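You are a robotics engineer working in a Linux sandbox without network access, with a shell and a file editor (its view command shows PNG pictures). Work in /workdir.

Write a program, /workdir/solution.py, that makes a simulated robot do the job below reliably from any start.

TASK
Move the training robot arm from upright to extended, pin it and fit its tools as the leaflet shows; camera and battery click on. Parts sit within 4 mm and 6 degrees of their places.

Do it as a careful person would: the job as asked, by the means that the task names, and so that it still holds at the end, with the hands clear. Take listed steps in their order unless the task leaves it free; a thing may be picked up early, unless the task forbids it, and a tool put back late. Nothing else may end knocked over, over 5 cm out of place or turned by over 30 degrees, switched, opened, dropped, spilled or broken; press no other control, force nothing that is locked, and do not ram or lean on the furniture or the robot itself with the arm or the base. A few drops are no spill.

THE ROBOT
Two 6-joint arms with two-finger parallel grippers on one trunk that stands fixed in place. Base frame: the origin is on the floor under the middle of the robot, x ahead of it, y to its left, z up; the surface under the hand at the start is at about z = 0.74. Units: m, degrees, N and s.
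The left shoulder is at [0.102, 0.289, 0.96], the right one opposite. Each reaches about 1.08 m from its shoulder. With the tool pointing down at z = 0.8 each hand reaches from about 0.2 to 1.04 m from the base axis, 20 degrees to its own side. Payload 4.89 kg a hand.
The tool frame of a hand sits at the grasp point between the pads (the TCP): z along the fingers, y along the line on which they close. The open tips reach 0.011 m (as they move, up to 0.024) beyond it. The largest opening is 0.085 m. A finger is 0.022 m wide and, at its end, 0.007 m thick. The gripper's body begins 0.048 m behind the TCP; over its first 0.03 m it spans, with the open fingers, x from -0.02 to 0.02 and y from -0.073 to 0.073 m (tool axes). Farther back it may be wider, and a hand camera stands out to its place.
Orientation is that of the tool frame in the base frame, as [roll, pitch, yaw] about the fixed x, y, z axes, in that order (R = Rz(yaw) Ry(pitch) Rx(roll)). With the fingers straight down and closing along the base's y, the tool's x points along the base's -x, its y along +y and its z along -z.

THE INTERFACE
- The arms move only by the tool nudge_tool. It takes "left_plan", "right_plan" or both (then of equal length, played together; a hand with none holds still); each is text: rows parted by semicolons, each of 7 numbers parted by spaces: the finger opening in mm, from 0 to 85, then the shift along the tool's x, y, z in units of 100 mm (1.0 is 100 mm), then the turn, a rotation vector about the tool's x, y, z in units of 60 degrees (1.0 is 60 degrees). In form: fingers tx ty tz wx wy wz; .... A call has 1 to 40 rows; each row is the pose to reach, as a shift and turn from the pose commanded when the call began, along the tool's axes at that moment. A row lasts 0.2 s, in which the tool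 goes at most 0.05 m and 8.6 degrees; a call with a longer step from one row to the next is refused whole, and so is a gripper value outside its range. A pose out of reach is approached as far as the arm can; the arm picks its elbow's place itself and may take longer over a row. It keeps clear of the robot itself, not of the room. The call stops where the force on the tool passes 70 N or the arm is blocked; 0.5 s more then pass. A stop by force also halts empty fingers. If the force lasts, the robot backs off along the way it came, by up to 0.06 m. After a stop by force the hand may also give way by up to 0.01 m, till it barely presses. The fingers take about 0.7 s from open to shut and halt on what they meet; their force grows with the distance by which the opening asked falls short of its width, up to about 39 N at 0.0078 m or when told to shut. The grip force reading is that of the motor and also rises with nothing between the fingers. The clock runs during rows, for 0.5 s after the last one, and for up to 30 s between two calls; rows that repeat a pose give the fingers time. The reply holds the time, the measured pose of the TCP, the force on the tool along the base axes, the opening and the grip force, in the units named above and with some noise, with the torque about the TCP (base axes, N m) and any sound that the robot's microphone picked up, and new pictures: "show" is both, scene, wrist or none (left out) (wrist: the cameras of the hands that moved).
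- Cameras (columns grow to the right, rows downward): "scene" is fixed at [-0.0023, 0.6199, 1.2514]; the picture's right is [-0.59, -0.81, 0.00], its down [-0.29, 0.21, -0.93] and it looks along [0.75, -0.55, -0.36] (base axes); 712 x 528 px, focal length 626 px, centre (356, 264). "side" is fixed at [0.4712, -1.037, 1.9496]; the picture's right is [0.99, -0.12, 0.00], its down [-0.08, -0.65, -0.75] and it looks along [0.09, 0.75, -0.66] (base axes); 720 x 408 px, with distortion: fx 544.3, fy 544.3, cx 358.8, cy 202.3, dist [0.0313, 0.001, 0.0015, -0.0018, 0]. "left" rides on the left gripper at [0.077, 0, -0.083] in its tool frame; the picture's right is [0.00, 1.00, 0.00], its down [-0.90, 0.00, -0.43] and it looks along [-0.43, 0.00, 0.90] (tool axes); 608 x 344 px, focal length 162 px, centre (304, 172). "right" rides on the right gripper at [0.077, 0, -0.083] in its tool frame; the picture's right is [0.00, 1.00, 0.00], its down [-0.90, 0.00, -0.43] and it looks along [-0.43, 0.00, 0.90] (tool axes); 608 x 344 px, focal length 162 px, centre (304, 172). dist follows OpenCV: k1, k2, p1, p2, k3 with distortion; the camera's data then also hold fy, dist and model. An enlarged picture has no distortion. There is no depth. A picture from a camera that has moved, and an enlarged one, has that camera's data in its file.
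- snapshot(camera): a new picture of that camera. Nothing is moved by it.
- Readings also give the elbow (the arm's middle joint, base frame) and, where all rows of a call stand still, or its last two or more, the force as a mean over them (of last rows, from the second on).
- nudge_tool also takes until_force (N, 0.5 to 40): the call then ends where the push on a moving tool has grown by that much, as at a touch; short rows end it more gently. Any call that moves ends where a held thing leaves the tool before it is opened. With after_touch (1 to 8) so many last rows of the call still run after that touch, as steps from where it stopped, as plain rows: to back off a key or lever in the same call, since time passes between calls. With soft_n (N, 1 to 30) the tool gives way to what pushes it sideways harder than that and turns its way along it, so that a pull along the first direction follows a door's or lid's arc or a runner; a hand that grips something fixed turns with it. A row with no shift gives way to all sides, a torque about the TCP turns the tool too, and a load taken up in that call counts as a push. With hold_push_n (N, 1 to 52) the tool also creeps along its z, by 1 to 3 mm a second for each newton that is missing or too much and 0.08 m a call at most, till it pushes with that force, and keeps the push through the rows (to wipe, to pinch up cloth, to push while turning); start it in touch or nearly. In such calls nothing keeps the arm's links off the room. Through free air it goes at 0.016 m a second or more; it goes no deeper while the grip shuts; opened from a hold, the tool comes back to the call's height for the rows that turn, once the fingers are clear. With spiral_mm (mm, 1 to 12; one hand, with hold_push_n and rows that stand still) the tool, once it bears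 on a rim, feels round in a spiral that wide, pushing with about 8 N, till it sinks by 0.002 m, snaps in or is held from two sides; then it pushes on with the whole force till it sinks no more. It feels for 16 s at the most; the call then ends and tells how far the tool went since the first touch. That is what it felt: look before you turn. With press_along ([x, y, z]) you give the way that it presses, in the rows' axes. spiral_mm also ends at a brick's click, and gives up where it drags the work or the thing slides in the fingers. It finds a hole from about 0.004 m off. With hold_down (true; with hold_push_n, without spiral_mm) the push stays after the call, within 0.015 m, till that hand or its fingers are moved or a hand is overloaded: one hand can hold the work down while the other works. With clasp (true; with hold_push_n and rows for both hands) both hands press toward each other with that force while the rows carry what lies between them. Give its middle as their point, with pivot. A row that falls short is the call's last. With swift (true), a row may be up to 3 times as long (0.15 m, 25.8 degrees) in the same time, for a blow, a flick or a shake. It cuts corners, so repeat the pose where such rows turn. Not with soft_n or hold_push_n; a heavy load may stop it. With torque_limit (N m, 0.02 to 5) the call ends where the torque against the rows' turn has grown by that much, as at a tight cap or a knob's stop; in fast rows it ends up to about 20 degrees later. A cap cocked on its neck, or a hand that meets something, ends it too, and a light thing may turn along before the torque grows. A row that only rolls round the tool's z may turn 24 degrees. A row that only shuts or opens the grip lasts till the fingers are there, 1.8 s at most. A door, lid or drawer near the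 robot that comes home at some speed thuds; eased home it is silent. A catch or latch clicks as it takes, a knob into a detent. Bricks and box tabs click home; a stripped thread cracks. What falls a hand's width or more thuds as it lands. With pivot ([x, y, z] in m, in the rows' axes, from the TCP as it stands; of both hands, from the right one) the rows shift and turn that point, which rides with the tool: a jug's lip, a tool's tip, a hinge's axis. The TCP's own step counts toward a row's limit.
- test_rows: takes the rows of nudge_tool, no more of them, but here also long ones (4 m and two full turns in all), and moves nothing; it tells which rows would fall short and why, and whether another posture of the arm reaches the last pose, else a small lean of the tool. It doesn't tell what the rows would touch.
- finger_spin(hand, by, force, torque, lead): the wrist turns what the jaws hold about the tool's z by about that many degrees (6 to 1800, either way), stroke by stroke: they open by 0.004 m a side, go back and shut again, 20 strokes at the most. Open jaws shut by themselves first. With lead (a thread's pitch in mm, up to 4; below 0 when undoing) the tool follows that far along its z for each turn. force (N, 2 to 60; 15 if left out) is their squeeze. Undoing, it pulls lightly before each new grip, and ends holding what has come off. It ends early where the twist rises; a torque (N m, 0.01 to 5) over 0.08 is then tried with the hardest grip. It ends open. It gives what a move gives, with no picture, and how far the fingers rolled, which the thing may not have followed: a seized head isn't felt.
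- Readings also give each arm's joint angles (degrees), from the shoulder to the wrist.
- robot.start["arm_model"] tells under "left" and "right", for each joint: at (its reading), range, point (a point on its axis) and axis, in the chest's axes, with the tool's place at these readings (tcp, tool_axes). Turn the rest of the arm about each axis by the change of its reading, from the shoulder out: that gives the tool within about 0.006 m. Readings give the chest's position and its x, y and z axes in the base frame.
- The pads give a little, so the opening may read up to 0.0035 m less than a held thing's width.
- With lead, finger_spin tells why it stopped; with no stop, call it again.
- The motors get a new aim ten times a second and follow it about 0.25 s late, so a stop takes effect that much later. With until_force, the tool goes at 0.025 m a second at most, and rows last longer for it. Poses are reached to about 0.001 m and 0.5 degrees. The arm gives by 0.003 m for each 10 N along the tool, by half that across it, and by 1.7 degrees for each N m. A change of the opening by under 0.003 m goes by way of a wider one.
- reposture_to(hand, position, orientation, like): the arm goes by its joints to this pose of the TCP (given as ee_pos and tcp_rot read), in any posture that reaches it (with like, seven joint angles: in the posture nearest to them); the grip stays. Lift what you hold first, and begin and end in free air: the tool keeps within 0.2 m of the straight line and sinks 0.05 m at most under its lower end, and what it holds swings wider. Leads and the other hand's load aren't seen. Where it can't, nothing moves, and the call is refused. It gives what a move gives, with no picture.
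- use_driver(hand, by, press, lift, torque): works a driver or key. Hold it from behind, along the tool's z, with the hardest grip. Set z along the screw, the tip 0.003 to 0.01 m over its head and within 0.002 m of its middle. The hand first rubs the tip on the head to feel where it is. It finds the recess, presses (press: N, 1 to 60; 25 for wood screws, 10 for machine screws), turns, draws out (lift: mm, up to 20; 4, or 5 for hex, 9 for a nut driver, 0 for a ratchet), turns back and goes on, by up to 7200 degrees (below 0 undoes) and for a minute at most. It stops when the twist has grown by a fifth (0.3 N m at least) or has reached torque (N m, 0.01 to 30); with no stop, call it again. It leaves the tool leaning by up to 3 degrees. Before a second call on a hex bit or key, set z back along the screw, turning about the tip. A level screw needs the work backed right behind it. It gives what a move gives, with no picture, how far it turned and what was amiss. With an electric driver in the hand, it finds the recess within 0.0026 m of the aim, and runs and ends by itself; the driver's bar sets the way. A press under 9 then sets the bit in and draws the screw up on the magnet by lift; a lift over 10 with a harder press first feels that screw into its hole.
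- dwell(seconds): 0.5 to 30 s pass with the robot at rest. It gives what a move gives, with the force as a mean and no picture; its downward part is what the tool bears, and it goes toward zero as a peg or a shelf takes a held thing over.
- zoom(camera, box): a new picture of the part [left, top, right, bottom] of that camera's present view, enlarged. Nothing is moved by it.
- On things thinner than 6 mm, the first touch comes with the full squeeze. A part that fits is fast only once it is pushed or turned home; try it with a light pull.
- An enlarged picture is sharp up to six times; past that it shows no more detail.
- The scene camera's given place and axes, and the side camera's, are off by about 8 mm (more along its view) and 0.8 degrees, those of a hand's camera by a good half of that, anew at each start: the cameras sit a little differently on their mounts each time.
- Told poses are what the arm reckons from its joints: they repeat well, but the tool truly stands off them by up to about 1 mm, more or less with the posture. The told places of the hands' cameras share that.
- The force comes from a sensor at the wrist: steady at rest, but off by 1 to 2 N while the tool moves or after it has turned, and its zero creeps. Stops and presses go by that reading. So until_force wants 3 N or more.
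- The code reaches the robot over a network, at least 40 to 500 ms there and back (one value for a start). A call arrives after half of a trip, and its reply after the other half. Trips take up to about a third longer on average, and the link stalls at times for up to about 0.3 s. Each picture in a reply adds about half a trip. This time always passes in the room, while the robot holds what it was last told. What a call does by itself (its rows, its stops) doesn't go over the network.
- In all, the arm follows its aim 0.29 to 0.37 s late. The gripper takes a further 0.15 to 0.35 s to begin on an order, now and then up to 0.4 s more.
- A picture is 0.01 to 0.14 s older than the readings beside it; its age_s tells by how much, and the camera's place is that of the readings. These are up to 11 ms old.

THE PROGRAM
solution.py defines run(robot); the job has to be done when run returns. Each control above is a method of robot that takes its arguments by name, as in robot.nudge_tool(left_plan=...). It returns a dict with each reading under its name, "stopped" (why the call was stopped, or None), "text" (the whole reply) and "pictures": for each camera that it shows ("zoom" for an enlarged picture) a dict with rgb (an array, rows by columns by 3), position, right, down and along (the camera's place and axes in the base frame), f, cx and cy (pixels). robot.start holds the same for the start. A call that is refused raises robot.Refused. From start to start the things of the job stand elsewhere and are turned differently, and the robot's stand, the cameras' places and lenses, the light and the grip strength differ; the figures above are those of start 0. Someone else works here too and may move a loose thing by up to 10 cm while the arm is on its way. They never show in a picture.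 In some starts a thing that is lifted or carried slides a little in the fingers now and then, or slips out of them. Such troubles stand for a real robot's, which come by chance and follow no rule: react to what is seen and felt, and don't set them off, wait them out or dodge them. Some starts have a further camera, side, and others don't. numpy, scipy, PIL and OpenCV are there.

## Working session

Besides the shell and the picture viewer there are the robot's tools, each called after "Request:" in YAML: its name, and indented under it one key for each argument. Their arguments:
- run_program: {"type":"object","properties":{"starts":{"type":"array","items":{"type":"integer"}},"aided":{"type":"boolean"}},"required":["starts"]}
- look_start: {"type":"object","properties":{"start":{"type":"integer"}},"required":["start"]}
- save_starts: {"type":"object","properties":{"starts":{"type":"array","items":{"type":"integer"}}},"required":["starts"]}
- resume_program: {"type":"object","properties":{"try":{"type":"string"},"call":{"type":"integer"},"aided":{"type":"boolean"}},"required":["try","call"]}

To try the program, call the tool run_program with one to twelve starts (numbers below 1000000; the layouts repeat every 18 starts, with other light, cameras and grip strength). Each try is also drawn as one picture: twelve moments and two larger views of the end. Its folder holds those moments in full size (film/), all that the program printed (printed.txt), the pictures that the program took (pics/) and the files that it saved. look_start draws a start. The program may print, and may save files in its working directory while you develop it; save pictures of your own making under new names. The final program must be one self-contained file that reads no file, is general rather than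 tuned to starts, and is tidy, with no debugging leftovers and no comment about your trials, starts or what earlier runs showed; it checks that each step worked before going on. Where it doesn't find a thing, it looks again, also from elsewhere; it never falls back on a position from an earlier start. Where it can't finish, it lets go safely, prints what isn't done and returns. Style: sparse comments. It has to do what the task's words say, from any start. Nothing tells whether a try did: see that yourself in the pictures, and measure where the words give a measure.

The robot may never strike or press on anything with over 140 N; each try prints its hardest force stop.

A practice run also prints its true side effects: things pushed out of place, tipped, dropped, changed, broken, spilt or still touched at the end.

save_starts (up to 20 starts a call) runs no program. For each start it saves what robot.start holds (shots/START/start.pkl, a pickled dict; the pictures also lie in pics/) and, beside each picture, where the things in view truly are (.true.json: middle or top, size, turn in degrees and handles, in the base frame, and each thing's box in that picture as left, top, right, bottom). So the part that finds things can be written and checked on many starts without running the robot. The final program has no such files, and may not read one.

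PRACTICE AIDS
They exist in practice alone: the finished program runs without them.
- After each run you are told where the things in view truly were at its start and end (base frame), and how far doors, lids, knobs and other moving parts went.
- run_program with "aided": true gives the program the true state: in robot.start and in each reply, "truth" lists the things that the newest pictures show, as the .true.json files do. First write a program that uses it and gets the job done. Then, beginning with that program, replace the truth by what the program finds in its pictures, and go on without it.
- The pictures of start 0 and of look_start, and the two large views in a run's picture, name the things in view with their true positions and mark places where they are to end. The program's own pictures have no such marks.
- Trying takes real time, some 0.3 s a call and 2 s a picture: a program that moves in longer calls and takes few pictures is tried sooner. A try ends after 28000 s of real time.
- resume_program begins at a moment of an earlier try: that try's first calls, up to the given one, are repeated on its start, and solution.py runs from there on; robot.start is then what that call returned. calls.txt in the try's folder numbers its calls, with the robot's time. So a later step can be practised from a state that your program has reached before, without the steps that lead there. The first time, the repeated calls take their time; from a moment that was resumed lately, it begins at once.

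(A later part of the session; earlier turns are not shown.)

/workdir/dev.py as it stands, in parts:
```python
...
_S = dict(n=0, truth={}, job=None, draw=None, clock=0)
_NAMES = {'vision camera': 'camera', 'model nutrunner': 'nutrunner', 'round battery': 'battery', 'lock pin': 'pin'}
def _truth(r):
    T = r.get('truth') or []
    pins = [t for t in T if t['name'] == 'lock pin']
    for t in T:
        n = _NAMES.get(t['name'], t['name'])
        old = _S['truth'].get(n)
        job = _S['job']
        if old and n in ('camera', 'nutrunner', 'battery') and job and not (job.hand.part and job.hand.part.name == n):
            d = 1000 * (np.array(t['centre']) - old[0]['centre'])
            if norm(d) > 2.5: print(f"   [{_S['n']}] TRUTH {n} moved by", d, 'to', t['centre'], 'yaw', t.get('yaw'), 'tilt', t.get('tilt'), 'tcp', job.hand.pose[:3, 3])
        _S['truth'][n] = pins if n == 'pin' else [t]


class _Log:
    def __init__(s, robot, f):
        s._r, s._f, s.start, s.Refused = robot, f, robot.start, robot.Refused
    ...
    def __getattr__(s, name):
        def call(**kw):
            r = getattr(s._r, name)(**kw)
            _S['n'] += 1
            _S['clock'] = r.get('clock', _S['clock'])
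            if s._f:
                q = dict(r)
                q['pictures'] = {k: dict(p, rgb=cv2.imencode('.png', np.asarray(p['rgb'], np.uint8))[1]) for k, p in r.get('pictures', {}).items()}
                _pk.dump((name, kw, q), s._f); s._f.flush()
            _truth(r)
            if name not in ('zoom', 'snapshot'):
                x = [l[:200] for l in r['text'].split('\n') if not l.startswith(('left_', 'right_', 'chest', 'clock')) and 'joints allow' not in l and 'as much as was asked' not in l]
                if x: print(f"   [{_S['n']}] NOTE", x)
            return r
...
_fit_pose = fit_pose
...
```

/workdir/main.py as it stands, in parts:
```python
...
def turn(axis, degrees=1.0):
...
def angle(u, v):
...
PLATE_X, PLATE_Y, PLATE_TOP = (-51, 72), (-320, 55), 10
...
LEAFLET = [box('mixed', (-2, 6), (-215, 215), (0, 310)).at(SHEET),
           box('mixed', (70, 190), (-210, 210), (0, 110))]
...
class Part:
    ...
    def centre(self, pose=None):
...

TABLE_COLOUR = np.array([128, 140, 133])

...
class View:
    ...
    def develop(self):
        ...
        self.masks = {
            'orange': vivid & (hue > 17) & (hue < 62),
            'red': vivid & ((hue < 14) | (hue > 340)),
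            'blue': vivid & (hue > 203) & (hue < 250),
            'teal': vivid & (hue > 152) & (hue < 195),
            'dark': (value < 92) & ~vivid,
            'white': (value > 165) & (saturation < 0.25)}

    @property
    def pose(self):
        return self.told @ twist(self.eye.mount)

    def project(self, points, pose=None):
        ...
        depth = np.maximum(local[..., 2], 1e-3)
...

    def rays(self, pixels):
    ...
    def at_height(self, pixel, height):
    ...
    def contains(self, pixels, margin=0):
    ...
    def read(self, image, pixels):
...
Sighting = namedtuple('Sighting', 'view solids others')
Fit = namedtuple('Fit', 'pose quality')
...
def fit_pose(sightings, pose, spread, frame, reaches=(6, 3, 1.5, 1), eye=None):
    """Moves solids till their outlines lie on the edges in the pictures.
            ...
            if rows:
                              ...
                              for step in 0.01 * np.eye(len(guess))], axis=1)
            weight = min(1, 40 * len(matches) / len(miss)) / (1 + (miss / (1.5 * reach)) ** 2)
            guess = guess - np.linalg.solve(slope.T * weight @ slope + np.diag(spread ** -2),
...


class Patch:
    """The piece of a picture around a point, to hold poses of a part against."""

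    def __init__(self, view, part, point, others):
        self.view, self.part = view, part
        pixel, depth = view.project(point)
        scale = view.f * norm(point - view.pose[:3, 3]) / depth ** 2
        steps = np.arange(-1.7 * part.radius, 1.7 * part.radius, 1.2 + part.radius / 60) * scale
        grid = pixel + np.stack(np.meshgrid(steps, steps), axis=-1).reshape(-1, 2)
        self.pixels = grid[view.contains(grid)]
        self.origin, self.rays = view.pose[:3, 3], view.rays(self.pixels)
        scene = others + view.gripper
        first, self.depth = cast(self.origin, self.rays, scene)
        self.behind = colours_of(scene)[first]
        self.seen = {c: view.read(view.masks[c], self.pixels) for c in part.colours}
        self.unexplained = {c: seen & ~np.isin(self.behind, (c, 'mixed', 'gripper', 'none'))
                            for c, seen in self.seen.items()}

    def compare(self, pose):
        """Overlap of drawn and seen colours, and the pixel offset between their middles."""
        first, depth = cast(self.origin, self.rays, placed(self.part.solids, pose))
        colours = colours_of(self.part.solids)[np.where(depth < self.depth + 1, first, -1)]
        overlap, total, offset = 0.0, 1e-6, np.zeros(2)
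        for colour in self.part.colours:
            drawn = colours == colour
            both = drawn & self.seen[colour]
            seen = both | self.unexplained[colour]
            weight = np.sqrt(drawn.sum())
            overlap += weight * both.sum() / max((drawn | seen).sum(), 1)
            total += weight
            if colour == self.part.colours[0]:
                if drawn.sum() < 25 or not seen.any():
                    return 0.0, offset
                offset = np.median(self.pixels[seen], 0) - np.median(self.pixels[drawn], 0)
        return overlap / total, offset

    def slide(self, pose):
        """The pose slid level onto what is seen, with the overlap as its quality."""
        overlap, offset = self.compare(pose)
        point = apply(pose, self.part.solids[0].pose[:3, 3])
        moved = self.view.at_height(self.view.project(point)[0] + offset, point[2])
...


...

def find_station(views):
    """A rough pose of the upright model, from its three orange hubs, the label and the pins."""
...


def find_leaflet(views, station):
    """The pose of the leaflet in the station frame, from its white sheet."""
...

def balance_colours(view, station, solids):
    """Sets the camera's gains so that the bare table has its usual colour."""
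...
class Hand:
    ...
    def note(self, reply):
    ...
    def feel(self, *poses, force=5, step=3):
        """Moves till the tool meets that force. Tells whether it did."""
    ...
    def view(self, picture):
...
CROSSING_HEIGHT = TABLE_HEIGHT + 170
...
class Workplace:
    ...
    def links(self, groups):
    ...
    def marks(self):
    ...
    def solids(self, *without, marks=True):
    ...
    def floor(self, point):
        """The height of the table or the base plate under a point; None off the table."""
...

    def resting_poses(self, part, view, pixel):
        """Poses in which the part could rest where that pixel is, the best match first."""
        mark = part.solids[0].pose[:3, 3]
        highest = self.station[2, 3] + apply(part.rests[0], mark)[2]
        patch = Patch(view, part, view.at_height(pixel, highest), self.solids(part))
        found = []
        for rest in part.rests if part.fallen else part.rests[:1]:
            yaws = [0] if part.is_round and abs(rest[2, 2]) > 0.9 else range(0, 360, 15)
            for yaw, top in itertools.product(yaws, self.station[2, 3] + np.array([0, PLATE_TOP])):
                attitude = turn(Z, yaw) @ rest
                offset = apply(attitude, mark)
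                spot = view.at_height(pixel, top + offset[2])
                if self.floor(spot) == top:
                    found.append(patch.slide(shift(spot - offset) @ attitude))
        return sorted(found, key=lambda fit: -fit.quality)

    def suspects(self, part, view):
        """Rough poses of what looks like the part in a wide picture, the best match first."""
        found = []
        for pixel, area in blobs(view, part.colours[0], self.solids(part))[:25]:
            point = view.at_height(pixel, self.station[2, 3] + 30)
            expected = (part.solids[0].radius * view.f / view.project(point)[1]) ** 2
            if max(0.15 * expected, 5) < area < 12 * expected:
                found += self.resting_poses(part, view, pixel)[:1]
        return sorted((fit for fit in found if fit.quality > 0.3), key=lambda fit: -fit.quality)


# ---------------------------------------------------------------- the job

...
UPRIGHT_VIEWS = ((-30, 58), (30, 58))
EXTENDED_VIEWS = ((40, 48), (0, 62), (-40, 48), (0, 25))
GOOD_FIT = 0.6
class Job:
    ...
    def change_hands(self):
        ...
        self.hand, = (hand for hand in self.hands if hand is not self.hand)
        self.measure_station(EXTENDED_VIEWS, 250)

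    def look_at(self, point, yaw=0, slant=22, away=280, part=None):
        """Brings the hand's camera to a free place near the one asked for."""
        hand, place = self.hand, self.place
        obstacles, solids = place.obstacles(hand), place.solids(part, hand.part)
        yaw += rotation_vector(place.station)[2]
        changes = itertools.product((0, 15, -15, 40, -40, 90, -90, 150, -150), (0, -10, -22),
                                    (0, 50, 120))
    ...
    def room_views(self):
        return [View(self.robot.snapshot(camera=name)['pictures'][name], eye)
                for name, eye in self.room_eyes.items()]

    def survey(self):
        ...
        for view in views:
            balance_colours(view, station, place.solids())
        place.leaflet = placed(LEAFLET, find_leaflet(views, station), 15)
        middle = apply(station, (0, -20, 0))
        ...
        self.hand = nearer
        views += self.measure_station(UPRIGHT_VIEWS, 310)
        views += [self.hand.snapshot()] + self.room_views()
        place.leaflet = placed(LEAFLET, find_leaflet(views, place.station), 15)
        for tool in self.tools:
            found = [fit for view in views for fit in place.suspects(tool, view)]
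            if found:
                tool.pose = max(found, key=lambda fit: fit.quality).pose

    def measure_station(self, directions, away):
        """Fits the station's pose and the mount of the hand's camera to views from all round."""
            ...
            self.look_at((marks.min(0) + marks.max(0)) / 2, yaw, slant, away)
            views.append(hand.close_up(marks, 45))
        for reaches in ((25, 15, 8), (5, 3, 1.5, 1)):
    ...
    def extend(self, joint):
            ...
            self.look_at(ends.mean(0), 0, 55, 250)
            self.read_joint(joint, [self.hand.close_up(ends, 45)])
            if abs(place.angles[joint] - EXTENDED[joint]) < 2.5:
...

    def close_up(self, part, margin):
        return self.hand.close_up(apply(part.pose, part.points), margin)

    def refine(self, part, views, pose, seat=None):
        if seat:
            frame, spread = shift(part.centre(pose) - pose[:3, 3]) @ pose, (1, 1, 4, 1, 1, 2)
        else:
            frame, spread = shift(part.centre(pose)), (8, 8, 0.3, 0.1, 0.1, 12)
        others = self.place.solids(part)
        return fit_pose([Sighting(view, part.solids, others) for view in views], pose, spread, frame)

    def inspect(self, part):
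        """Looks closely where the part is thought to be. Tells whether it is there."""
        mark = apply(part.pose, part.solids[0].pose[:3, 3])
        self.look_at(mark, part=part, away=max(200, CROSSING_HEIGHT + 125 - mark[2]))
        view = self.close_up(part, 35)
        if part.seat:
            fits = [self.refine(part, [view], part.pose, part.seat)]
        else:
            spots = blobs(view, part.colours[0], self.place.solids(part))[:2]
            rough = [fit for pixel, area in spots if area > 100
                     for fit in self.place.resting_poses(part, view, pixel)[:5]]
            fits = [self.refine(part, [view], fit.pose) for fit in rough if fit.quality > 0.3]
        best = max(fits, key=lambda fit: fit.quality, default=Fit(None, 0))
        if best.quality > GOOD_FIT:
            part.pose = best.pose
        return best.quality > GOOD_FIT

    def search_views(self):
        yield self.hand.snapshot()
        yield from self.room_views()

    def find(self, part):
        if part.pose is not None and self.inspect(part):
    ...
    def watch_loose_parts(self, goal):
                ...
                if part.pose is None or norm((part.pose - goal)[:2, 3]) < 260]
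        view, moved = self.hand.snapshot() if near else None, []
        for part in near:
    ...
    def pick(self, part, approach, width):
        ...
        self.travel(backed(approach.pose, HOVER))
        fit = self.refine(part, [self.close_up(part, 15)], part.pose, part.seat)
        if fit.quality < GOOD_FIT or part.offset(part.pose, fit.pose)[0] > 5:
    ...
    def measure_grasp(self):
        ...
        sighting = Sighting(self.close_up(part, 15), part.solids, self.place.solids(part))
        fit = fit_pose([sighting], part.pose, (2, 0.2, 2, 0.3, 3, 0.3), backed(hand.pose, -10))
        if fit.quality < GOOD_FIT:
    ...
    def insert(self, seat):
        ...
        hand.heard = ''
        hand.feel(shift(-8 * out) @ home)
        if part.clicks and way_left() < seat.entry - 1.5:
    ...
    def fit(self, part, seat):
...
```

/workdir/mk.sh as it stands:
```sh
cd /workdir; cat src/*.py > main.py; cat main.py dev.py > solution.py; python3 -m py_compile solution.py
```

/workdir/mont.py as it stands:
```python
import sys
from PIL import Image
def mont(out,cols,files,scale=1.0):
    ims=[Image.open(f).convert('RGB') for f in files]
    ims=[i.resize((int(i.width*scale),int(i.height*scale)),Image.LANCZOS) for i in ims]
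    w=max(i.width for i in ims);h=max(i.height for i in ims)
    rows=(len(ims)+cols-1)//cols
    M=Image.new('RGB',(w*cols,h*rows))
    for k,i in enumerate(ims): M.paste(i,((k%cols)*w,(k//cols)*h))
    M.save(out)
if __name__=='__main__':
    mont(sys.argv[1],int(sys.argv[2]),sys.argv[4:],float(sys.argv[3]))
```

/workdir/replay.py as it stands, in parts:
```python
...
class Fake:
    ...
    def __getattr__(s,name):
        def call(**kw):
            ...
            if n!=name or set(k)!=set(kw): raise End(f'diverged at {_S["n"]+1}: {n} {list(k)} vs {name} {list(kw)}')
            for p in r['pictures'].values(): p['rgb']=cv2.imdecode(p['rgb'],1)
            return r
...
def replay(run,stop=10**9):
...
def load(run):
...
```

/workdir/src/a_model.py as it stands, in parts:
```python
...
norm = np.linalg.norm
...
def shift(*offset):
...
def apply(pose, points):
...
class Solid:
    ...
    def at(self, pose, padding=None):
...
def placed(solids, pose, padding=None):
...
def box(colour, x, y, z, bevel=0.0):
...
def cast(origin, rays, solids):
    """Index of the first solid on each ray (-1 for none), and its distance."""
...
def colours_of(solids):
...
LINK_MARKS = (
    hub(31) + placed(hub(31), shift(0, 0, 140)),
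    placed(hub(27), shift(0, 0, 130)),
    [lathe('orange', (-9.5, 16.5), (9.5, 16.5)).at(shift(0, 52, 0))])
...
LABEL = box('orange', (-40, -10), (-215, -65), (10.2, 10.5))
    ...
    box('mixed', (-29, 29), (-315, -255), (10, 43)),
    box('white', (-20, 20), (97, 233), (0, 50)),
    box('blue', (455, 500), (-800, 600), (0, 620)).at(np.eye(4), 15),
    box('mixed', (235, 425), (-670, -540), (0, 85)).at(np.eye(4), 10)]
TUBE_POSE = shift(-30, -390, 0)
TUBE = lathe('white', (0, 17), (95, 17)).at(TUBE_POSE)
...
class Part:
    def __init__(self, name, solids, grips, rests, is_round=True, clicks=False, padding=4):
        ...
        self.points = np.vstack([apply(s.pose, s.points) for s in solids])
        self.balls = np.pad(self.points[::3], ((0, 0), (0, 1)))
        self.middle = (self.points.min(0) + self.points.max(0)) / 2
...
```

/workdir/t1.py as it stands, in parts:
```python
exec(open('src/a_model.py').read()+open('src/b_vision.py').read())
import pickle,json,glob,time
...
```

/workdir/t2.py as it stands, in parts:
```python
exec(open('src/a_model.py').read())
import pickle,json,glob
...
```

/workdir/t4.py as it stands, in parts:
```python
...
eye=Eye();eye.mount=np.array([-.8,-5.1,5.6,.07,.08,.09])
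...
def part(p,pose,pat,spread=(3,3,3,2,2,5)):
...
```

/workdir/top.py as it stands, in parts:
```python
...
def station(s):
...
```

```bash
cd /workdir && cat > t5.py <<'E'
from replay import *
import replay as R
job=R.replay('009',44);L=load('009');P=job.place
def wire(view,solids,k=2):
    I=cv2.resize(view.raw.astype(np.uint8),None,fx=k,fy=k,interpolation=cv2.INTER_CUBIC)
    for s in solids:
        px,d=view.project(apply(s.pose,s.points))
        if (d>1).sum()>2: cv2.polylines(I,[cv2.convexHull(((px[d>1]+.5)*k).clip(-2e4,2e4).astype(np.int32))],True,(255,0,255),1)
    return I
h=job.hand;h.note(L[5][2]);v=h.view(L[7][2]['pictures']['left'])
cv2.imwrite('pics/w0.png',wire(v,P.solids()+v.gripper)[...,::-1])
for i in(8,9):
    (n,p),=L[i][2]['pictures'].items();v=View(p,job.room_eyes[n])
    f=R._fit_pose([Sighting(v,P.links(LINK_MARKS)[:2]+[LABEL],[])],P.station,[.01]*6,P.station,(25,12,6,3),v.eye);print(f.quality,v.eye.mount)
    cv2.imwrite(f'pics/w{i}.png',wire(v,P.solids())[...,::-1])
E
python3 t5.py | tail -2; python3 mont.py pics/a.png 1 0.85 pics/w0.png pics/w9.png
```

```text
0.9269662921348315 [ 0.2  1.8 10.8 -1.   0.1 -0.5]
0.8918918918918919 [ 2.  -0.9  1.5  0.3  0.4 -0.3]
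```

View /workdir/pics/a.png

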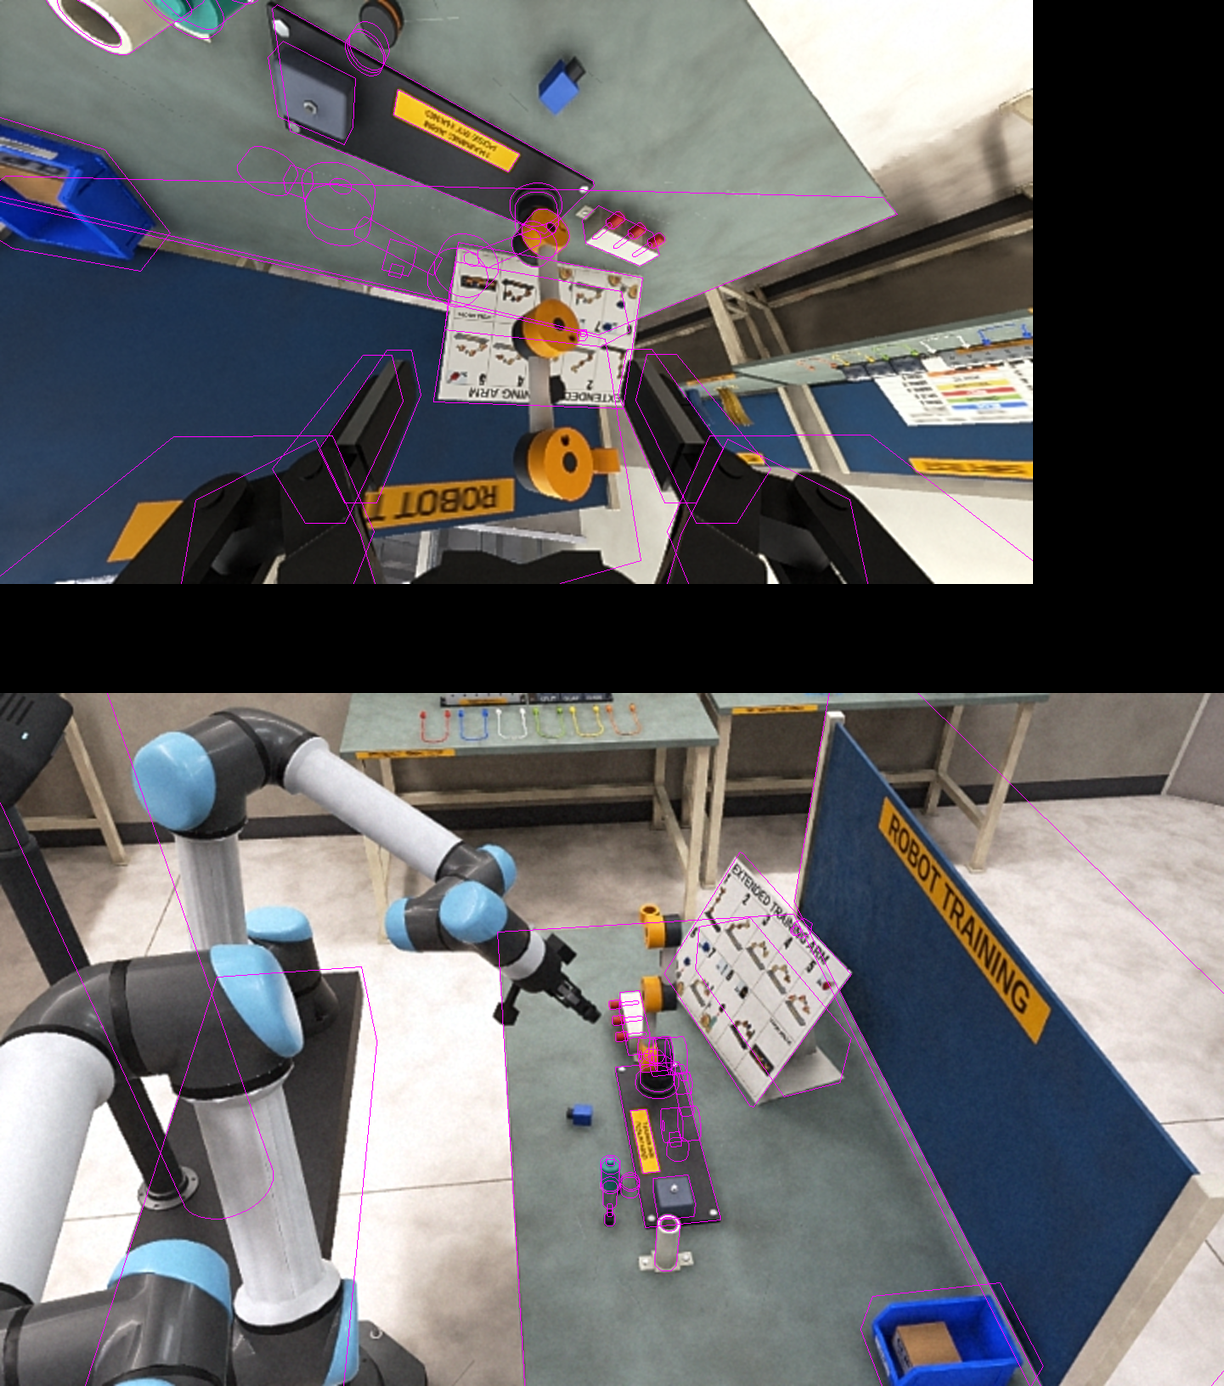

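```bash
cd /workdir && python3 - <<'E'
p='src/b_vision.py';s=open(p).read()
a=s.index('class Patch:');b=s.index('def find_station')
s=s[:a]+'''class Patch:
    """The piece of a picture around a point, to hold poses of a part against."""

    def __init__(self, view, part, point, others):
        self.view, self.part = view, part
        pixel, depth = view.project(point)
        scale = view.f * norm(point - view.pose[:3, 3]) / depth ** 2
        steps = np.arange(-1.7 * part.radius, 1.7 * part.radius, 1.2 + part.radius / 60) * scale
        grid = pixel + np.stack(np.meshgrid(steps, steps), axis=-1).reshape(-1, 2)
        self.pixels = grid[view.contains(grid)]
        self.origin, self.rays = view.pose[:3, 3], view.rays(self.pixels)
        scene = others + view.gripper
        first, self.depth = cast(self.origin, self.rays, scene)
        behind = colours_of(scene)[first]
        self.seen = {c: view.read(view.masks[c], self.pixels) for c in part.colours}
        self.unexplained = {c: seen & ~np.isin(behind, (c, 'mixed', 'gripper', 'none'))
                            for c, seen in self.seen.items()}

    def compare(self, pose):
        """Overlap of drawn and seen colours, and for each the pixel offset between the two."""
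        first, depth = cast(self.origin, self.rays, placed(self.part.solids, pose))
        colours = colours_of(self.part.solids)[np.where(depth < self.depth + 1, first, -1)]
        overlap, total, offsets = 0.0, 1e-6, []
        for colour, news in self.unexplained.items():
            drawn = colours == colour
            weight = np.sqrt(drawn.sum())
            wrong = (drawn & ~self.seen[colour]).sum()
            overlap += weight * (drawn & news).sum() / max(news.sum() + wrong, 25)
            total += weight
            if drawn.any() and news.any():
                seen = news | drawn & self.seen[colour]
                offsets.append(np.median(self.pixels[seen], 0) - np.median(self.pixels[drawn], 0))
        return overlap / total, offsets

    def slide(self, pose):
        """The pose slid level onto what is seen, with the overlap as its quality."""
        overlap, offsets = self.compare(pose)
        fits, point = [Fit(pose, overlap)], apply(pose, self.part.mark)
        for offset in offsets:
            moved = self.view.at_height(self.view.project(point)[0] + offset, point[2])
            slid = shift(moved - point) @ pose
            fits.append(Fit(slid, self.compare(slid)[0]))
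        return best_first(fits)[0]


def best_first(fits, least=-1.0):
    return sorted((fit for fit in fits if fit.quality > least), key=lambda fit: -fit.quality)


def blobs(view, colours, others):
    """Middle and area of the patches of these colours that the known things don't account for."""
    news = np.zeros(view.size[::-1], bool)
    for colour in colours:
        pixels = np.argwhere(view.masks[colour])
        alike = [solid for solid in others if solid.colour in (colour, 'mixed')] + view.gripper
        known = np.zeros_like(news)
        known[tuple(pixels[view.cast(pixels[:, ::-1], alike)[0] >= 0].T)] = True
        news |= view.masks[colour] & ~ndimage.binary_dilation(known, iterations=2)
    _, _, stats, middles = cv2.connectedComponentsWithStats(
        ndimage.binary_closing(news, iterations=2).astype(np.uint8))
    return sorted(zip(middles[1:], stats[1:, cv2.CC_STAT_AREA]), key=lambda blob: -blob[1])


'''+s[b:]
s=s.replace("min(1, 40 * len(matches)","min(1, 15 * len(matches)")
open(p,'w').write(s)
p='src/a_model.py';s=open(p).read()
s=s.replace("        self.balls = np.pad","        self.mark = solids[0].pose[:3, 3]\n        self.balls = np.pad")
s=s.replace("box('blue', (455, 500), (-800, 600), (0, 620)).at(np.eye(4), 15)","box('mixed', (438, 500), (-800, 600), (0, 620))")
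s=s.replace("box('mixed', (235, 425), (-670, -540), (0, 85)).at(np.eye(4), 10)","box('mixed', (228, 430), (-677, -533), (0, 90))")
s=s.replace("    box('white', (-20, 20), (97, 233), (0, 50)),\n","    box('white', (-20, 20), (97, 233), (0, 50)),\n    box('white', (-10, 10), (75, 255), (0, 6)),\n    box('white', (-68, 8), (-400, -380), (0, 6)),\n")
open(p,'w').write(s)
E
sh mk.sh; sed -i 's/^exec(open(.main.py.).read())/import sys;exec(open("main.py").read().replace("    fine = 0.25","    if G!=1:\\n        lin=rgb.clip(0)**G;S=norm(lin[:, 6:-4] - lin[:, 4:-6], axis=2);W_=S*(np.abs(np.arange(S.shape[1])-best[:,None])<=2);best=W_.argmax(1).clip(1,S.shape[1]-2);before, peak, after = (S[np.arange(len(best)), best + k] for k in (-1, 0, 1))\\n    fine = 0.25"));G=float(sys.argv[1])/' t4.py; python3 t4.py 2.2 | cut -c1-200; python3 mont.py pics/a.png 3 0.8 runs/008_start0/{c0,c1,c3,n0,n1,n3,b0,b1,b3}.png
```

```text
0.9023832221163013 [710.29 199.82 739.77] [0.02 0.02 0.  ] [-0.86 -5.29  6.11  0.17  0.05  0.11]
    0 orange {'72.0': '-0.02±0.14(504)', '98.0': '-0.02±0.21(88)', 'side': '-0.04±0.15(237)'}
    1 dark {'84.6': '+0.08±0.10(417)', '85.4': '-0.00±0.10(403)', 'side': '+0.04±0.16(25)'}
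    2 orange {'162.0': '-0.04±0.11(365)', '188.0': '+0.08±0.41(106)', 'side': '+0.01±0.19(207)'}
    3 dark {'174.6': '+0.05±0.09(263)', '175.4': '+0.06±0.08(213)', 'side': '+0.06±0.12(16)'}
    4 orange {'128.3': '+0.01±0.09(472)', '154.3': '-0.01±0.26(157)', 'side': '-0.01±0.15(252)'}
    5 dark {'140.9': '+0.04±0.09(363)', '141.7': '+0.05±0.09(339)', 'side': '+0.01±0.16(29)'}
    6 orange {'131.8': '-0.04±0.16(661)', '150.8': '+0.04±0.13(327)', 'side': '+0.02±0.20(174)'}
    7 orange {'10.2': '-0.11±0.14(275)', '10.5': '-0.02±0.14(455)'}
pin 4 0.9655963302752294 [-20.86 114.86  33.36] [-57.26  -0.    -2.11]
    0 red {'0.0': '+0.15±0.15(55)', '0.8': '+0.12±0.22(26)', '20.6': '+0.03±0.14(20)', '22.0': '+0.02±0.14(95)', 'side': '+0.03±0.13(234)'}
    1 steel {}
pin 4 0.9552572706935123 [-20.83 164.89  33.33] [-57.26  -0.06  -2.2 ]
    0 red {'0.0': '+0.15±0.14(49)', '0.8': '+0.16±0.17(29)', '20.6': '+0.02±0.12(23)', '22.0': '+0.03±0.16(94)', 'side': '+0.04±0.11(238)'}
    1 steel {}
pin 4 0.9340909090909091 [-20.61 214.94  33.34] [-57.25   0.03  -2.46]
    0 red {'0.0': '+0.15±0.16(48)', '0.8': '+0.17±0.19(28)', '20.6': '+0.05±0.15(19)', '22.0': '+0.03±0.14(93)', 'side': '+0.05±0.15(238)'}
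    1 steel {}
camera 4 0.8602673147023087 [-127.25  -70.14    0.18] [-0.03  0.44 57.3 ]
    0 blue {'0.9': '+0.01±0.28(101)', '27.1': '-0.07±0.15(85)', '28.0': '+0.05±0.06(68)', 'side': '-0.01±0.25(86)'}
    1 dark {'10.0': '+0.03±0.12(148)', '22.0': '+0.04±0.12(160)', 'side': '-0.09±0.23(109)'}
battery 6 0.9130794701986755 [ -92.77 -235.64   -0.03] [ 0.26 -0.18 57.3 ]
    0 dark {'0.0': '+0.12±0.15(53)', '0.8': '+0.13±0.17(170)', 'side': '-0.01±0.15(85)'}
    1 orange {'18.0': '-0.13±0.12(290)', 'side': '-0.03±0.10(22)'}
    2 dark {'23.0': '+0.04±0.10(279)', '29.0': '+0.09±0.11(116)', '31.0': '+0.13±0.06(45)', 'side': '+0.01±0.13(54)'}
nutrunner 5 0.9022435897435898 [-108.15 -304.59    0.15] [-0.08 -0.02 57.3 ]
    0 teal {'94.0': '-0.02±0.31(155)', 'side': '+0.12±0.22(178)'}
    1 teal {'136.0': '-0.06±0.34(49)', '144.0': '+0.03±0.13(182)', 'side': '-0.12±0.18(51)'}
    2 teal {'151.0': '-0.02±0.28(11)', '152.0': '-0.07±0.14(42)', 'side': '-0.05±0.19(18)'}
    3 steel {'90.0': '-0.10±0.32(106)', '94.0': '+0.04±0.31(44)', 'side': '-0.08±0.25(25)'}
    4 steel {'42.0': '-0.03±0.22(8)', '50.0': '-0.08±0.18(94)', 'side': '-0.01±0.26(89)'}
    5 dark {'side': '+0.18±0.18(17)'}
    6 dark {'0.7': '-0.00±0.12(79)', '16.0': '+0.11±0.17(21)', 'side': '+0.05±0.22(44)'}
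pin 1 0.9333333333333333 [-13.09  18.33  95.46] [-57.29  -0.06  -0.88]
    0 red {'0.8': '+0.09±0.11(38)', '20.6': '+0.04±0.12(48)', 'side': '+0.01±0.04(30)'}
    1 steel {}
pin 1 0.8813559322033898 [-55.94  19.2   96.11] [-57.27   0.09  -1.91]
    0 red {'0.8': '+0.24±0.13(31)', '20.6': '-0.07±0.14(29)'}
    1 steel {'-34.0': '-0.24±0.09(24)', 'side': '+0.00±0.12(32)'}
pin 1 0.5333333333333333 [ -12.51 -103.42  196.97] [-57.     5.02   2.96]
    0 red {'0.8': '-0.32±0.67(18)', '20.6': '-0.03±0.10(51)', 'side': '-0.06±0.63(24)'}
    1 steel {}
pin 1 0.9830508474576272 [ -55.99 -105.54  197.39] [-57.27  -0.03  -1.93]
    0 red {'0.8': '+0.01±0.06(32)', '20.6': '-0.07±0.05(28)'}
    1 steel {'-34.0': '-0.20±0.07(24)', 'side': '-0.03±0.04(32)'}
pin 1 0.9833333333333333 [ -13.17 -229.69  158.3 ] [-57.28   0.02  -1.36]
    0 red {'0.8': '+0.04±0.05(40)', '20.6': '+0.06±0.18(48)', 'side': '+0.02±0.07(32)'}
    1 steel {}
pin 1 0.8220338983050848 [ -55.96 -227.35  157.06] [-57.27   0.02  -1.93]
    0 red {'0.8': '-0.07±0.08(33)', '20.6': '-0.17±0.06(29)'}
    1 steel {'-34.0': '-0.48±0.17(24)', 'side': '-0.08±0.04(32)'}
```

View /workdir/pics/a.png

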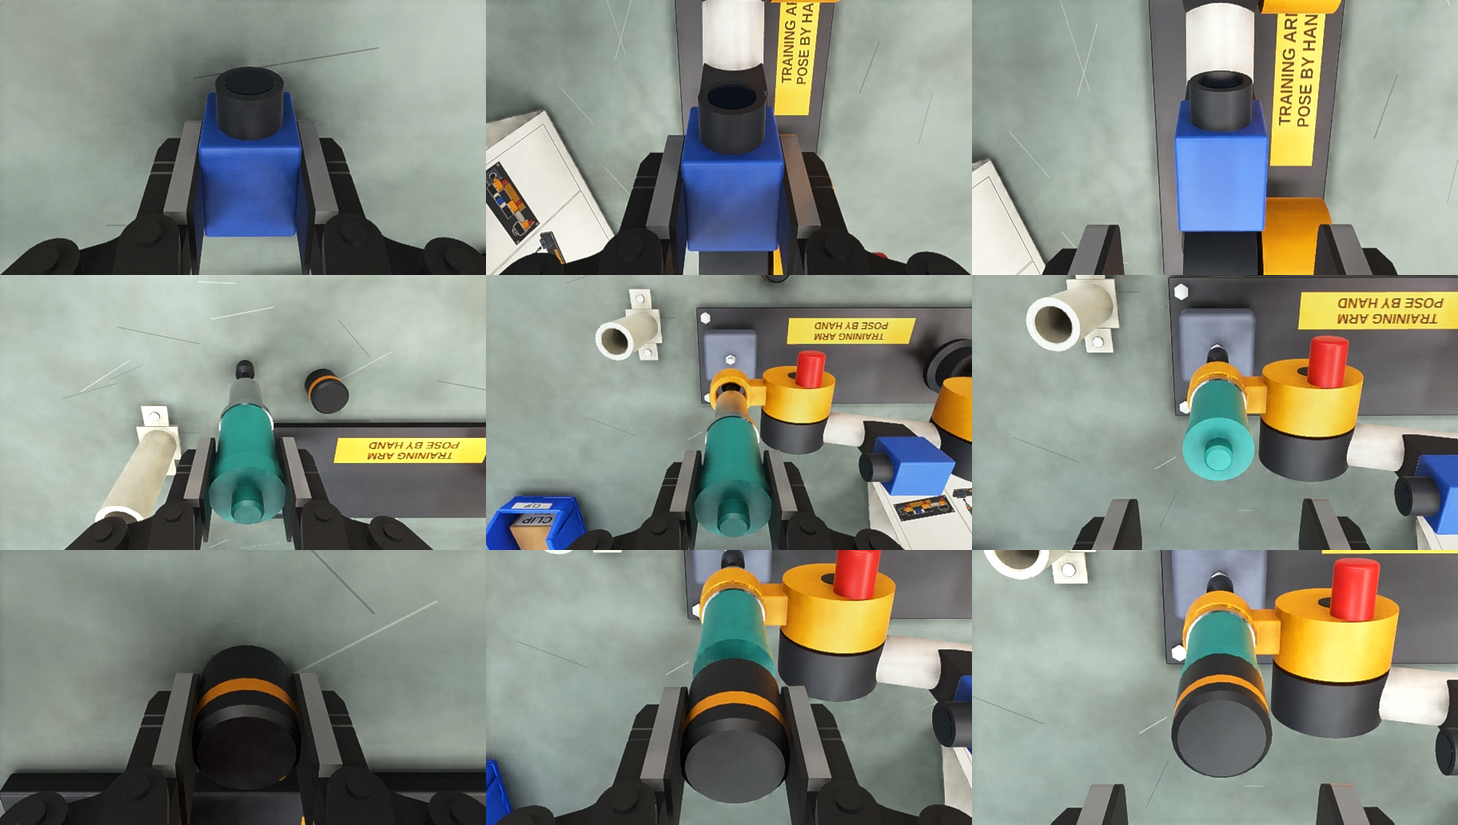

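```bash
cd /workdir && cat > ed.py <<'E'
def sub(p,*pairs):
    s=open('/workdir/'+p).read()
    for a,b in zip(pairs[::2],pairs[1::2]):
        assert s.count(a)==1,(s.count(a),a)
        s=s.replace(a,b)
    open('/workdir/'+p,'w').write(s)
def cut(p,a,b,new):
    s=open('/workdir/'+p).read();i=s.index(a);j=s.index(b,i) if b else len(s)
    open('/workdir/'+p,'w').write(s[:i]+new+s[j:])
E
python3 - <<'E'
from ed import *
cut('src/b_vision.py','def balance_colours',None,'')
sub('src/b_vision.py','''    @property
    def pose(self):''','''    def balanced(self, solids):
        """Sets the camera's gains so that the bare table has its usual colour."""
        pixels = np.array(list(itertools.product(*(range(4, n, 12) for n in self.size))))
        scene = solids + self.gripper
        on_table = colours_of(scene)[self.cast(pixels, scene)[0]] == 'table'
        if on_table.sum() > 60:
            self.eye.gain = TABLE_COLOUR / np.percentile(self.read(self.raw, pixels[on_table]), 65, 0)
            self.develop()
        return self

    @property
    def pose(self):''','np.array([128, 140, 133])','np.array([132, 144, 137])')
cut('src/d_place.py','    def resting_poses',None,'''    def resting_poses(self, part, view, pixel):
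        """Poses in which the part could rest where that pixel is, the best match first."""
        table = self.station[2, 3]
        highest = table + apply(part.rests[0], part.mark)[2]
        patch = Patch(view, part, view.at_height(pixel, highest), self.solids(part))
        found = []
        for rest in part.rests if part.fallen else part.rests[:1]:
            yaws = [0] if part.is_round and abs(rest[2, 2]) > 0.9 else range(0, 360, 15)
            for yaw, top in itertools.product(yaws, (table, table + PLATE_TOP)):
                attitude = turn(Z, yaw) @ rest
                offset = apply(attitude, part.mark)
                spot = view.at_height(pixel, top + offset[2])
                if self.floor(spot) == top:
                    found.append(patch.slide(shift(spot - offset) @ attitude))
        return best_first(found, 0.25)

    def suspects(self, part, view, each=1):
        """Rough poses of what looks like the part in a picture, the best match first."""
        found = []
        for pixel, area in blobs(view, part.colours, self.solids(part))[:25]:
            point = view.at_height(pixel, self.station[2, 3] + 30)
            expected = (part.solids[0].radius * view.f / view.project(point)[1]) ** 2
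            if max(0.1 * expected, 5) < area < 20 * expected:
                found += self.resting_poses(part, view, pixel)[:each]
        return best_first(found)


''')
sub('src/e_job.py','''            balance_colours(view, station, place.solids())
''','''            view.balanced(place.solids())
''','''        views += self.measure_station(UPRIGHT_VIEWS, 310)
        views += [self.hand.snapshot()] + self.room_views()
        place.leaflet = placed(LEAFLET, find_leaflet(views, place.station), 15)
        for tool in self.tools:
            found = [fit for view in views for fit in place.suspects(tool, view)]
            if found:
                tool.pose = max(found, key=lambda fit: fit.quality).pose
''','''        views += self.measure_station(UPRIGHT_VIEWS, 310) + [self.snapshot()]
        for view in views[:len(self.room_eyes)]:
            fit_pose([Sighting(view, place.marks(), place.solids(marks=False))], place.station,
                     [0.01] * 6, place.station, (25, 12, 6, 3), view.eye)
        place.leaflet = placed(LEAFLET, find_leaflet(views, place.station), 15)
''','''        return [View(self.robot.snapshot(camera=name)['pictures'][name], eye)
                for name, eye in self.room_eyes.items()]
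''','''        for name, eye in self.room_eyes.items():
            picture = self.robot.snapshot(camera=name)['pictures'][name]
            yield View(picture, eye).balanced(self.place.solids())

    def snapshot(self):
        return self.hand.snapshot().balanced(self.place.solids())

    def close_up(self, points, margin):
        return self.hand.close_up(points, margin).balanced(self.place.solids())
''','views.append(hand.close_up(marks, 45))','views.append(self.close_up(marks, 45))','[self.hand.close_up(ends, 45)]','[self.close_up(ends, 45)]',
'''        self.measure_station(EXTENDED_VIEWS, 250)

    # ---''','''        self.measure_station(EXTENDED_VIEWS, 250)
        self.look_at(apply(self.place.station, (-60, -190, 0)), slant=10, away=400)
        views = [self.snapshot(), *self.room_views()]
        for tool in self.tools:
            found = best_first([fit for view in views for fit in self.place.suspects(tool, view)], 0.4)
            tool.pose = found[0].pose if found else None

    # ---''')
cut('src/e_job.py','    def close_up(self, part, margin)','    def find(self, part)','''    def refine(self, part, views, pose, seat=None):
        if seat:
            frame, spread = shift(part.centre(pose) - pose[:3, 3]) @ pose, (0.15, 0.15, 4, 0.2, 0.2, 1)
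        else:
            frame, spread = shift(part.centre(pose)), (8, 8, 0.1, 0.1, 0.1, 12)
        others = self.place.solids(part)
        return fit_pose([Sighting(view, part.solids, others) for view in views], pose, spread, frame)

    def inspect(self, part):
        """Looks closely where the part is thought to be. Tells whether it is there."""
        mark = apply(part.pose, part.mark)
        self.look_at(mark, part=part, away=max(200, CROSSING_HEIGHT + 125 - mark[2]))
        view = self.close_up(apply(part.pose, part.points), 35)
        if part.seat:
            fits = [self.refine(part, [view], part.pose, part.seat)]
        else:
            fits = [self.refine(part, [view], rough.pose)
                    for rough in self.place.suspects(part, view, each=5)[:5]]
        fits = best_first(fits, GOOD_FIT)
        if fits:
            part.pose = fits[0].pose
        return bool(fits)

    def search_views(self):
        yield self.snapshot()
        yield from self.room_views()

''')
s=open('src/e_job.py').read()
s=s.replace('self.close_up(part, 15)','self.close_up(apply(part.pose, part.points), 15)').replace("self.hand.snapshot() if near","self.snapshot() if near")
s=s.replace("(2, 0.2, 2, 0.3, 3, 0.3)","(0.5, 0.2, 0.5, 0.3, 0.7, 0.3)").replace("hand.feel(shift(-8 * out) @ home)","hand.feel(shift(-8 * out) @ home, force=14 if part.name == 'pin' else 5)")
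open('src/e_job.py','w').write(s)
sub('dev.py',"""            if name not in ('zoom', 'snapshot'):
""","""            job = _S['job']
            if name == 'nudge_tool' and job.hand.part and r.get('truth'):
                h = job.hand; P = shift(1000 * np.array(r[h.side + '_ee_pos'])); P[:3, :3] = Rotation.from_euler('xyz', r[h.side + '_tcp_rot'], degrees=True).as_matrix()
                if any(_NAMES.get(t['name']) == h.part.name for t in r['truth']):
                    c = h.part.centre(P @ h.grasp); t = min(_S['truth'][h.part.name], key=lambda t: norm(1000 * np.array(t['centre']) - c))
                    d = (1000 * np.array(t['centre']) - c) @ P[:3, :3]; dt = t['tilt'] - angle((P @ h.grasp)[:3, 2], Z)
                    if norm(d) > 2 or abs(dt) > 2.5: print(f"   [{_S['n']}] INHAND off", d, f'tilt {dt:.1f} gap', r[h.side + '_finger_gap'], r[h.side + '_finger_force'], 'tcp', P[:3, 3])
            if name not in ('zoom', 'snapshot'):
""")
E
sh mk.sh
```

```text
(no output)
```

Request:
run_program:
  starts: [0]
  aided: true

```text
start 0: the program ran to its end; ended at 528 s after 252 calls; force stops 0; side effects: none; picture: runs/011_start0/film.png
truly, at the start (base frame, m): lock pin middle [0.697, 0.415, 0.774], turned -90.0 degrees; lock pin middle [0.697, 0.365, 0.774], turned -90.0 degrees; lock pin middle [0.697, 0.315, 0.774], turned -90.0 degrees; model nutrunner middle [0.602, -0.105, 0.816], turned -94.0 degrees; round battery middle [0.617, -0.036, 0.755], turned -22.0 degrees; vision camera middle [0.577, 0.131, 0.754], turned 169.0 degrees; wrist ring middle [0.71, 0.208, 1.095], turned to -0.0 degrees (shut 0.0, open 75.0); forearm middle [0.738, 0.201, 1.024], turned to -0.0 degrees (shut 0.0, open 55.0); upper arm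 middle [0.71, 0.2, 0.895], turned to -0.0 degrees (shut 0.0, open 50.0)
truly, at the end (base frame, m): lock pin middle [0.705, -0.03, 0.898], turned -90.0 degrees; lock pin middle [0.705, 0.094, 0.936], turned -90.0 degrees; lock pin middle [0.705, 0.218, 0.835], turned -90.0 degrees; model nutrunner middle [0.71, -0.085, 0.877], turned -106.0 degrees; round battery middle [0.71, -0.085, 0.961], turned -41.0 degrees; vision camera middle [0.738, 0.023, 0.937], turned -90.0 degrees
truly, parts that move: wrist ring turns from 0 (shut) to 75 (open) degrees: -0 at the start, -0 to 75 on the way, 75 at the end; forearm turns from 0 (shut) to 55 (open) degrees: -0 at the start, -0 to 55 on the way, 55 at the end; upper arm turns from 0 (shut) to 50 (open) degrees: -0 at the start, -0 to 50 on the way, 50 at the end
-94.0 tilt 0.0/0
   [187] feel {'step': 5} hit=False short [-0.2  0.2  0.3] F [ 0.3  0.2 -0.2] gap 52.0 (0.0s)
   [192] feel {'force': 15, 'step': 5} hit=False short [ 0.  -0.1 -0.4] F [ 0.9 -0.1 -1.7] gap 29.6 (0.0s)
   [194] fit measure_grasp q=0.71 d=[0.2 0.1 0.4][-0.1 -0.  -0. ] nutrunner at [   0.  -285.2  246.5] err [ 0.3 -0.3 -0.8] yaw 0.3/-106.0 tilt 0.2/0
   [199] feel {'force': 5} hit=True short [-0.1 -0.1  8.6] F [-0.1 -0.1 -0.3] gap 29.6 (0.0s)
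   [203] fit insert q=0.71 d=[0.1 0.1 0.6][ 0.  -0.2 -0. ] nutrunner at [   0.1 -284.7  137.6] err [0.2 0.2 0.3] yaw -0.1/-106.0 tilt 0.1/0
== [203] t=433.2 fit the battery
   [205] fit inspect q=0.94 d=[-0.5  1.2 -0. ][0.  0.  2.9] battery at [ -92.9 -235.7   15.5] err [0.2 0.5 0.3] yaw 2.9/-22.0 tilt 0.0/0
   [205] take right battery width 30 cost 3.5 open 52 coords [ 34.6 677.  775.7   0.    0.  -42.1] (1.1s)
   [209] fit pick q=0.93 d=[-0.2  0.  -0. ][0.  0.  1.3] battery at [ -93.1 -235.6   15.5] err [0.1 0.5 0.3] yaw 4.2/-22.0 tilt 0.0/0
   [211] TRUTH battery moved by [-52. -17.   0.] to [0.565, -0.053, 0.755] yaw -40.0 tilt 0 tcp [617.3 -35.4 846.3]
   [214] feel {'step': 5} hit=False short [ 0.2 -0.4 -0.7] F [-0.6  0.   0.2] gap 52.0 (0.0s)
Trying again: the fingers missed the battery.
   [223] fit inspect q=0.94 d=[-3.   0.7 -0. ][-0.   0.   2.4] battery at [-145.3 -252.4   15.4] err [-0.2  0.9  0.3] yaw 2.4/-40.0 tilt 0.0/0
   [223] take right battery width 30 cost 2.1 open 52 coords [ 36.1 624.6 775.7  -0.    0.    2.4] (0.8s)
   [227] fit pick q=0.95 d=[-0.3 -0.3 -0. ][ 0.   0.  -1.7] battery at [-145.6 -252.6   15.4] err [-0.5  0.6  0.3] yaw 0.7/-40.0 tilt 0.0/0
   [232] feel {'step': 5} hit=False short [-0.3  0.  -0.1] F [-0.2  0.   0. ] gap 52.4 (0.0s)
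   [237] feel {'force': 15, 'step': 5} hit=False short [-0.3  0.3 -0.3] F [-0.5  0.1 -0.1] gap 29.9 (0.0s)
   [239] fit measure_grasp q=0.90 d=[-0.6  0.2 -0. ][-0.   0.2  0. ] battery at [   1.1 -283.4  248.6] err [ 0.4  0.6 -0.7] yaw 0.1/-40.0 tilt 0.2/0
   [244] feel {'force': 5} hit=True short [ 0.1  0.2 13.8] F [-0.3 -0.1 -2.6] gap 29.9 (0.0s)
   [245] NOTE ['heard: snap']
   [246] feel {'force': 20, 'step': 2} hit=True short [-0.1 -0.1 16.2] F [ 0.7 -0.2  0.3] gap 29.9 (0.0s)
   [250] fit insert q=0.86 d=[0.1 0.2 0.1][-0.   0.1 -0. ] battery at [   0.1 -284.6  220.6] err [ 0.3  0.3 -0.6] yaw -0.1/-41.0 tilt 0.1/0
== [250] t=515.8 take the hands away
The arm is extended and pinned, and its tools are fitted.
calls 252 clock 528.1 cpu 18
```

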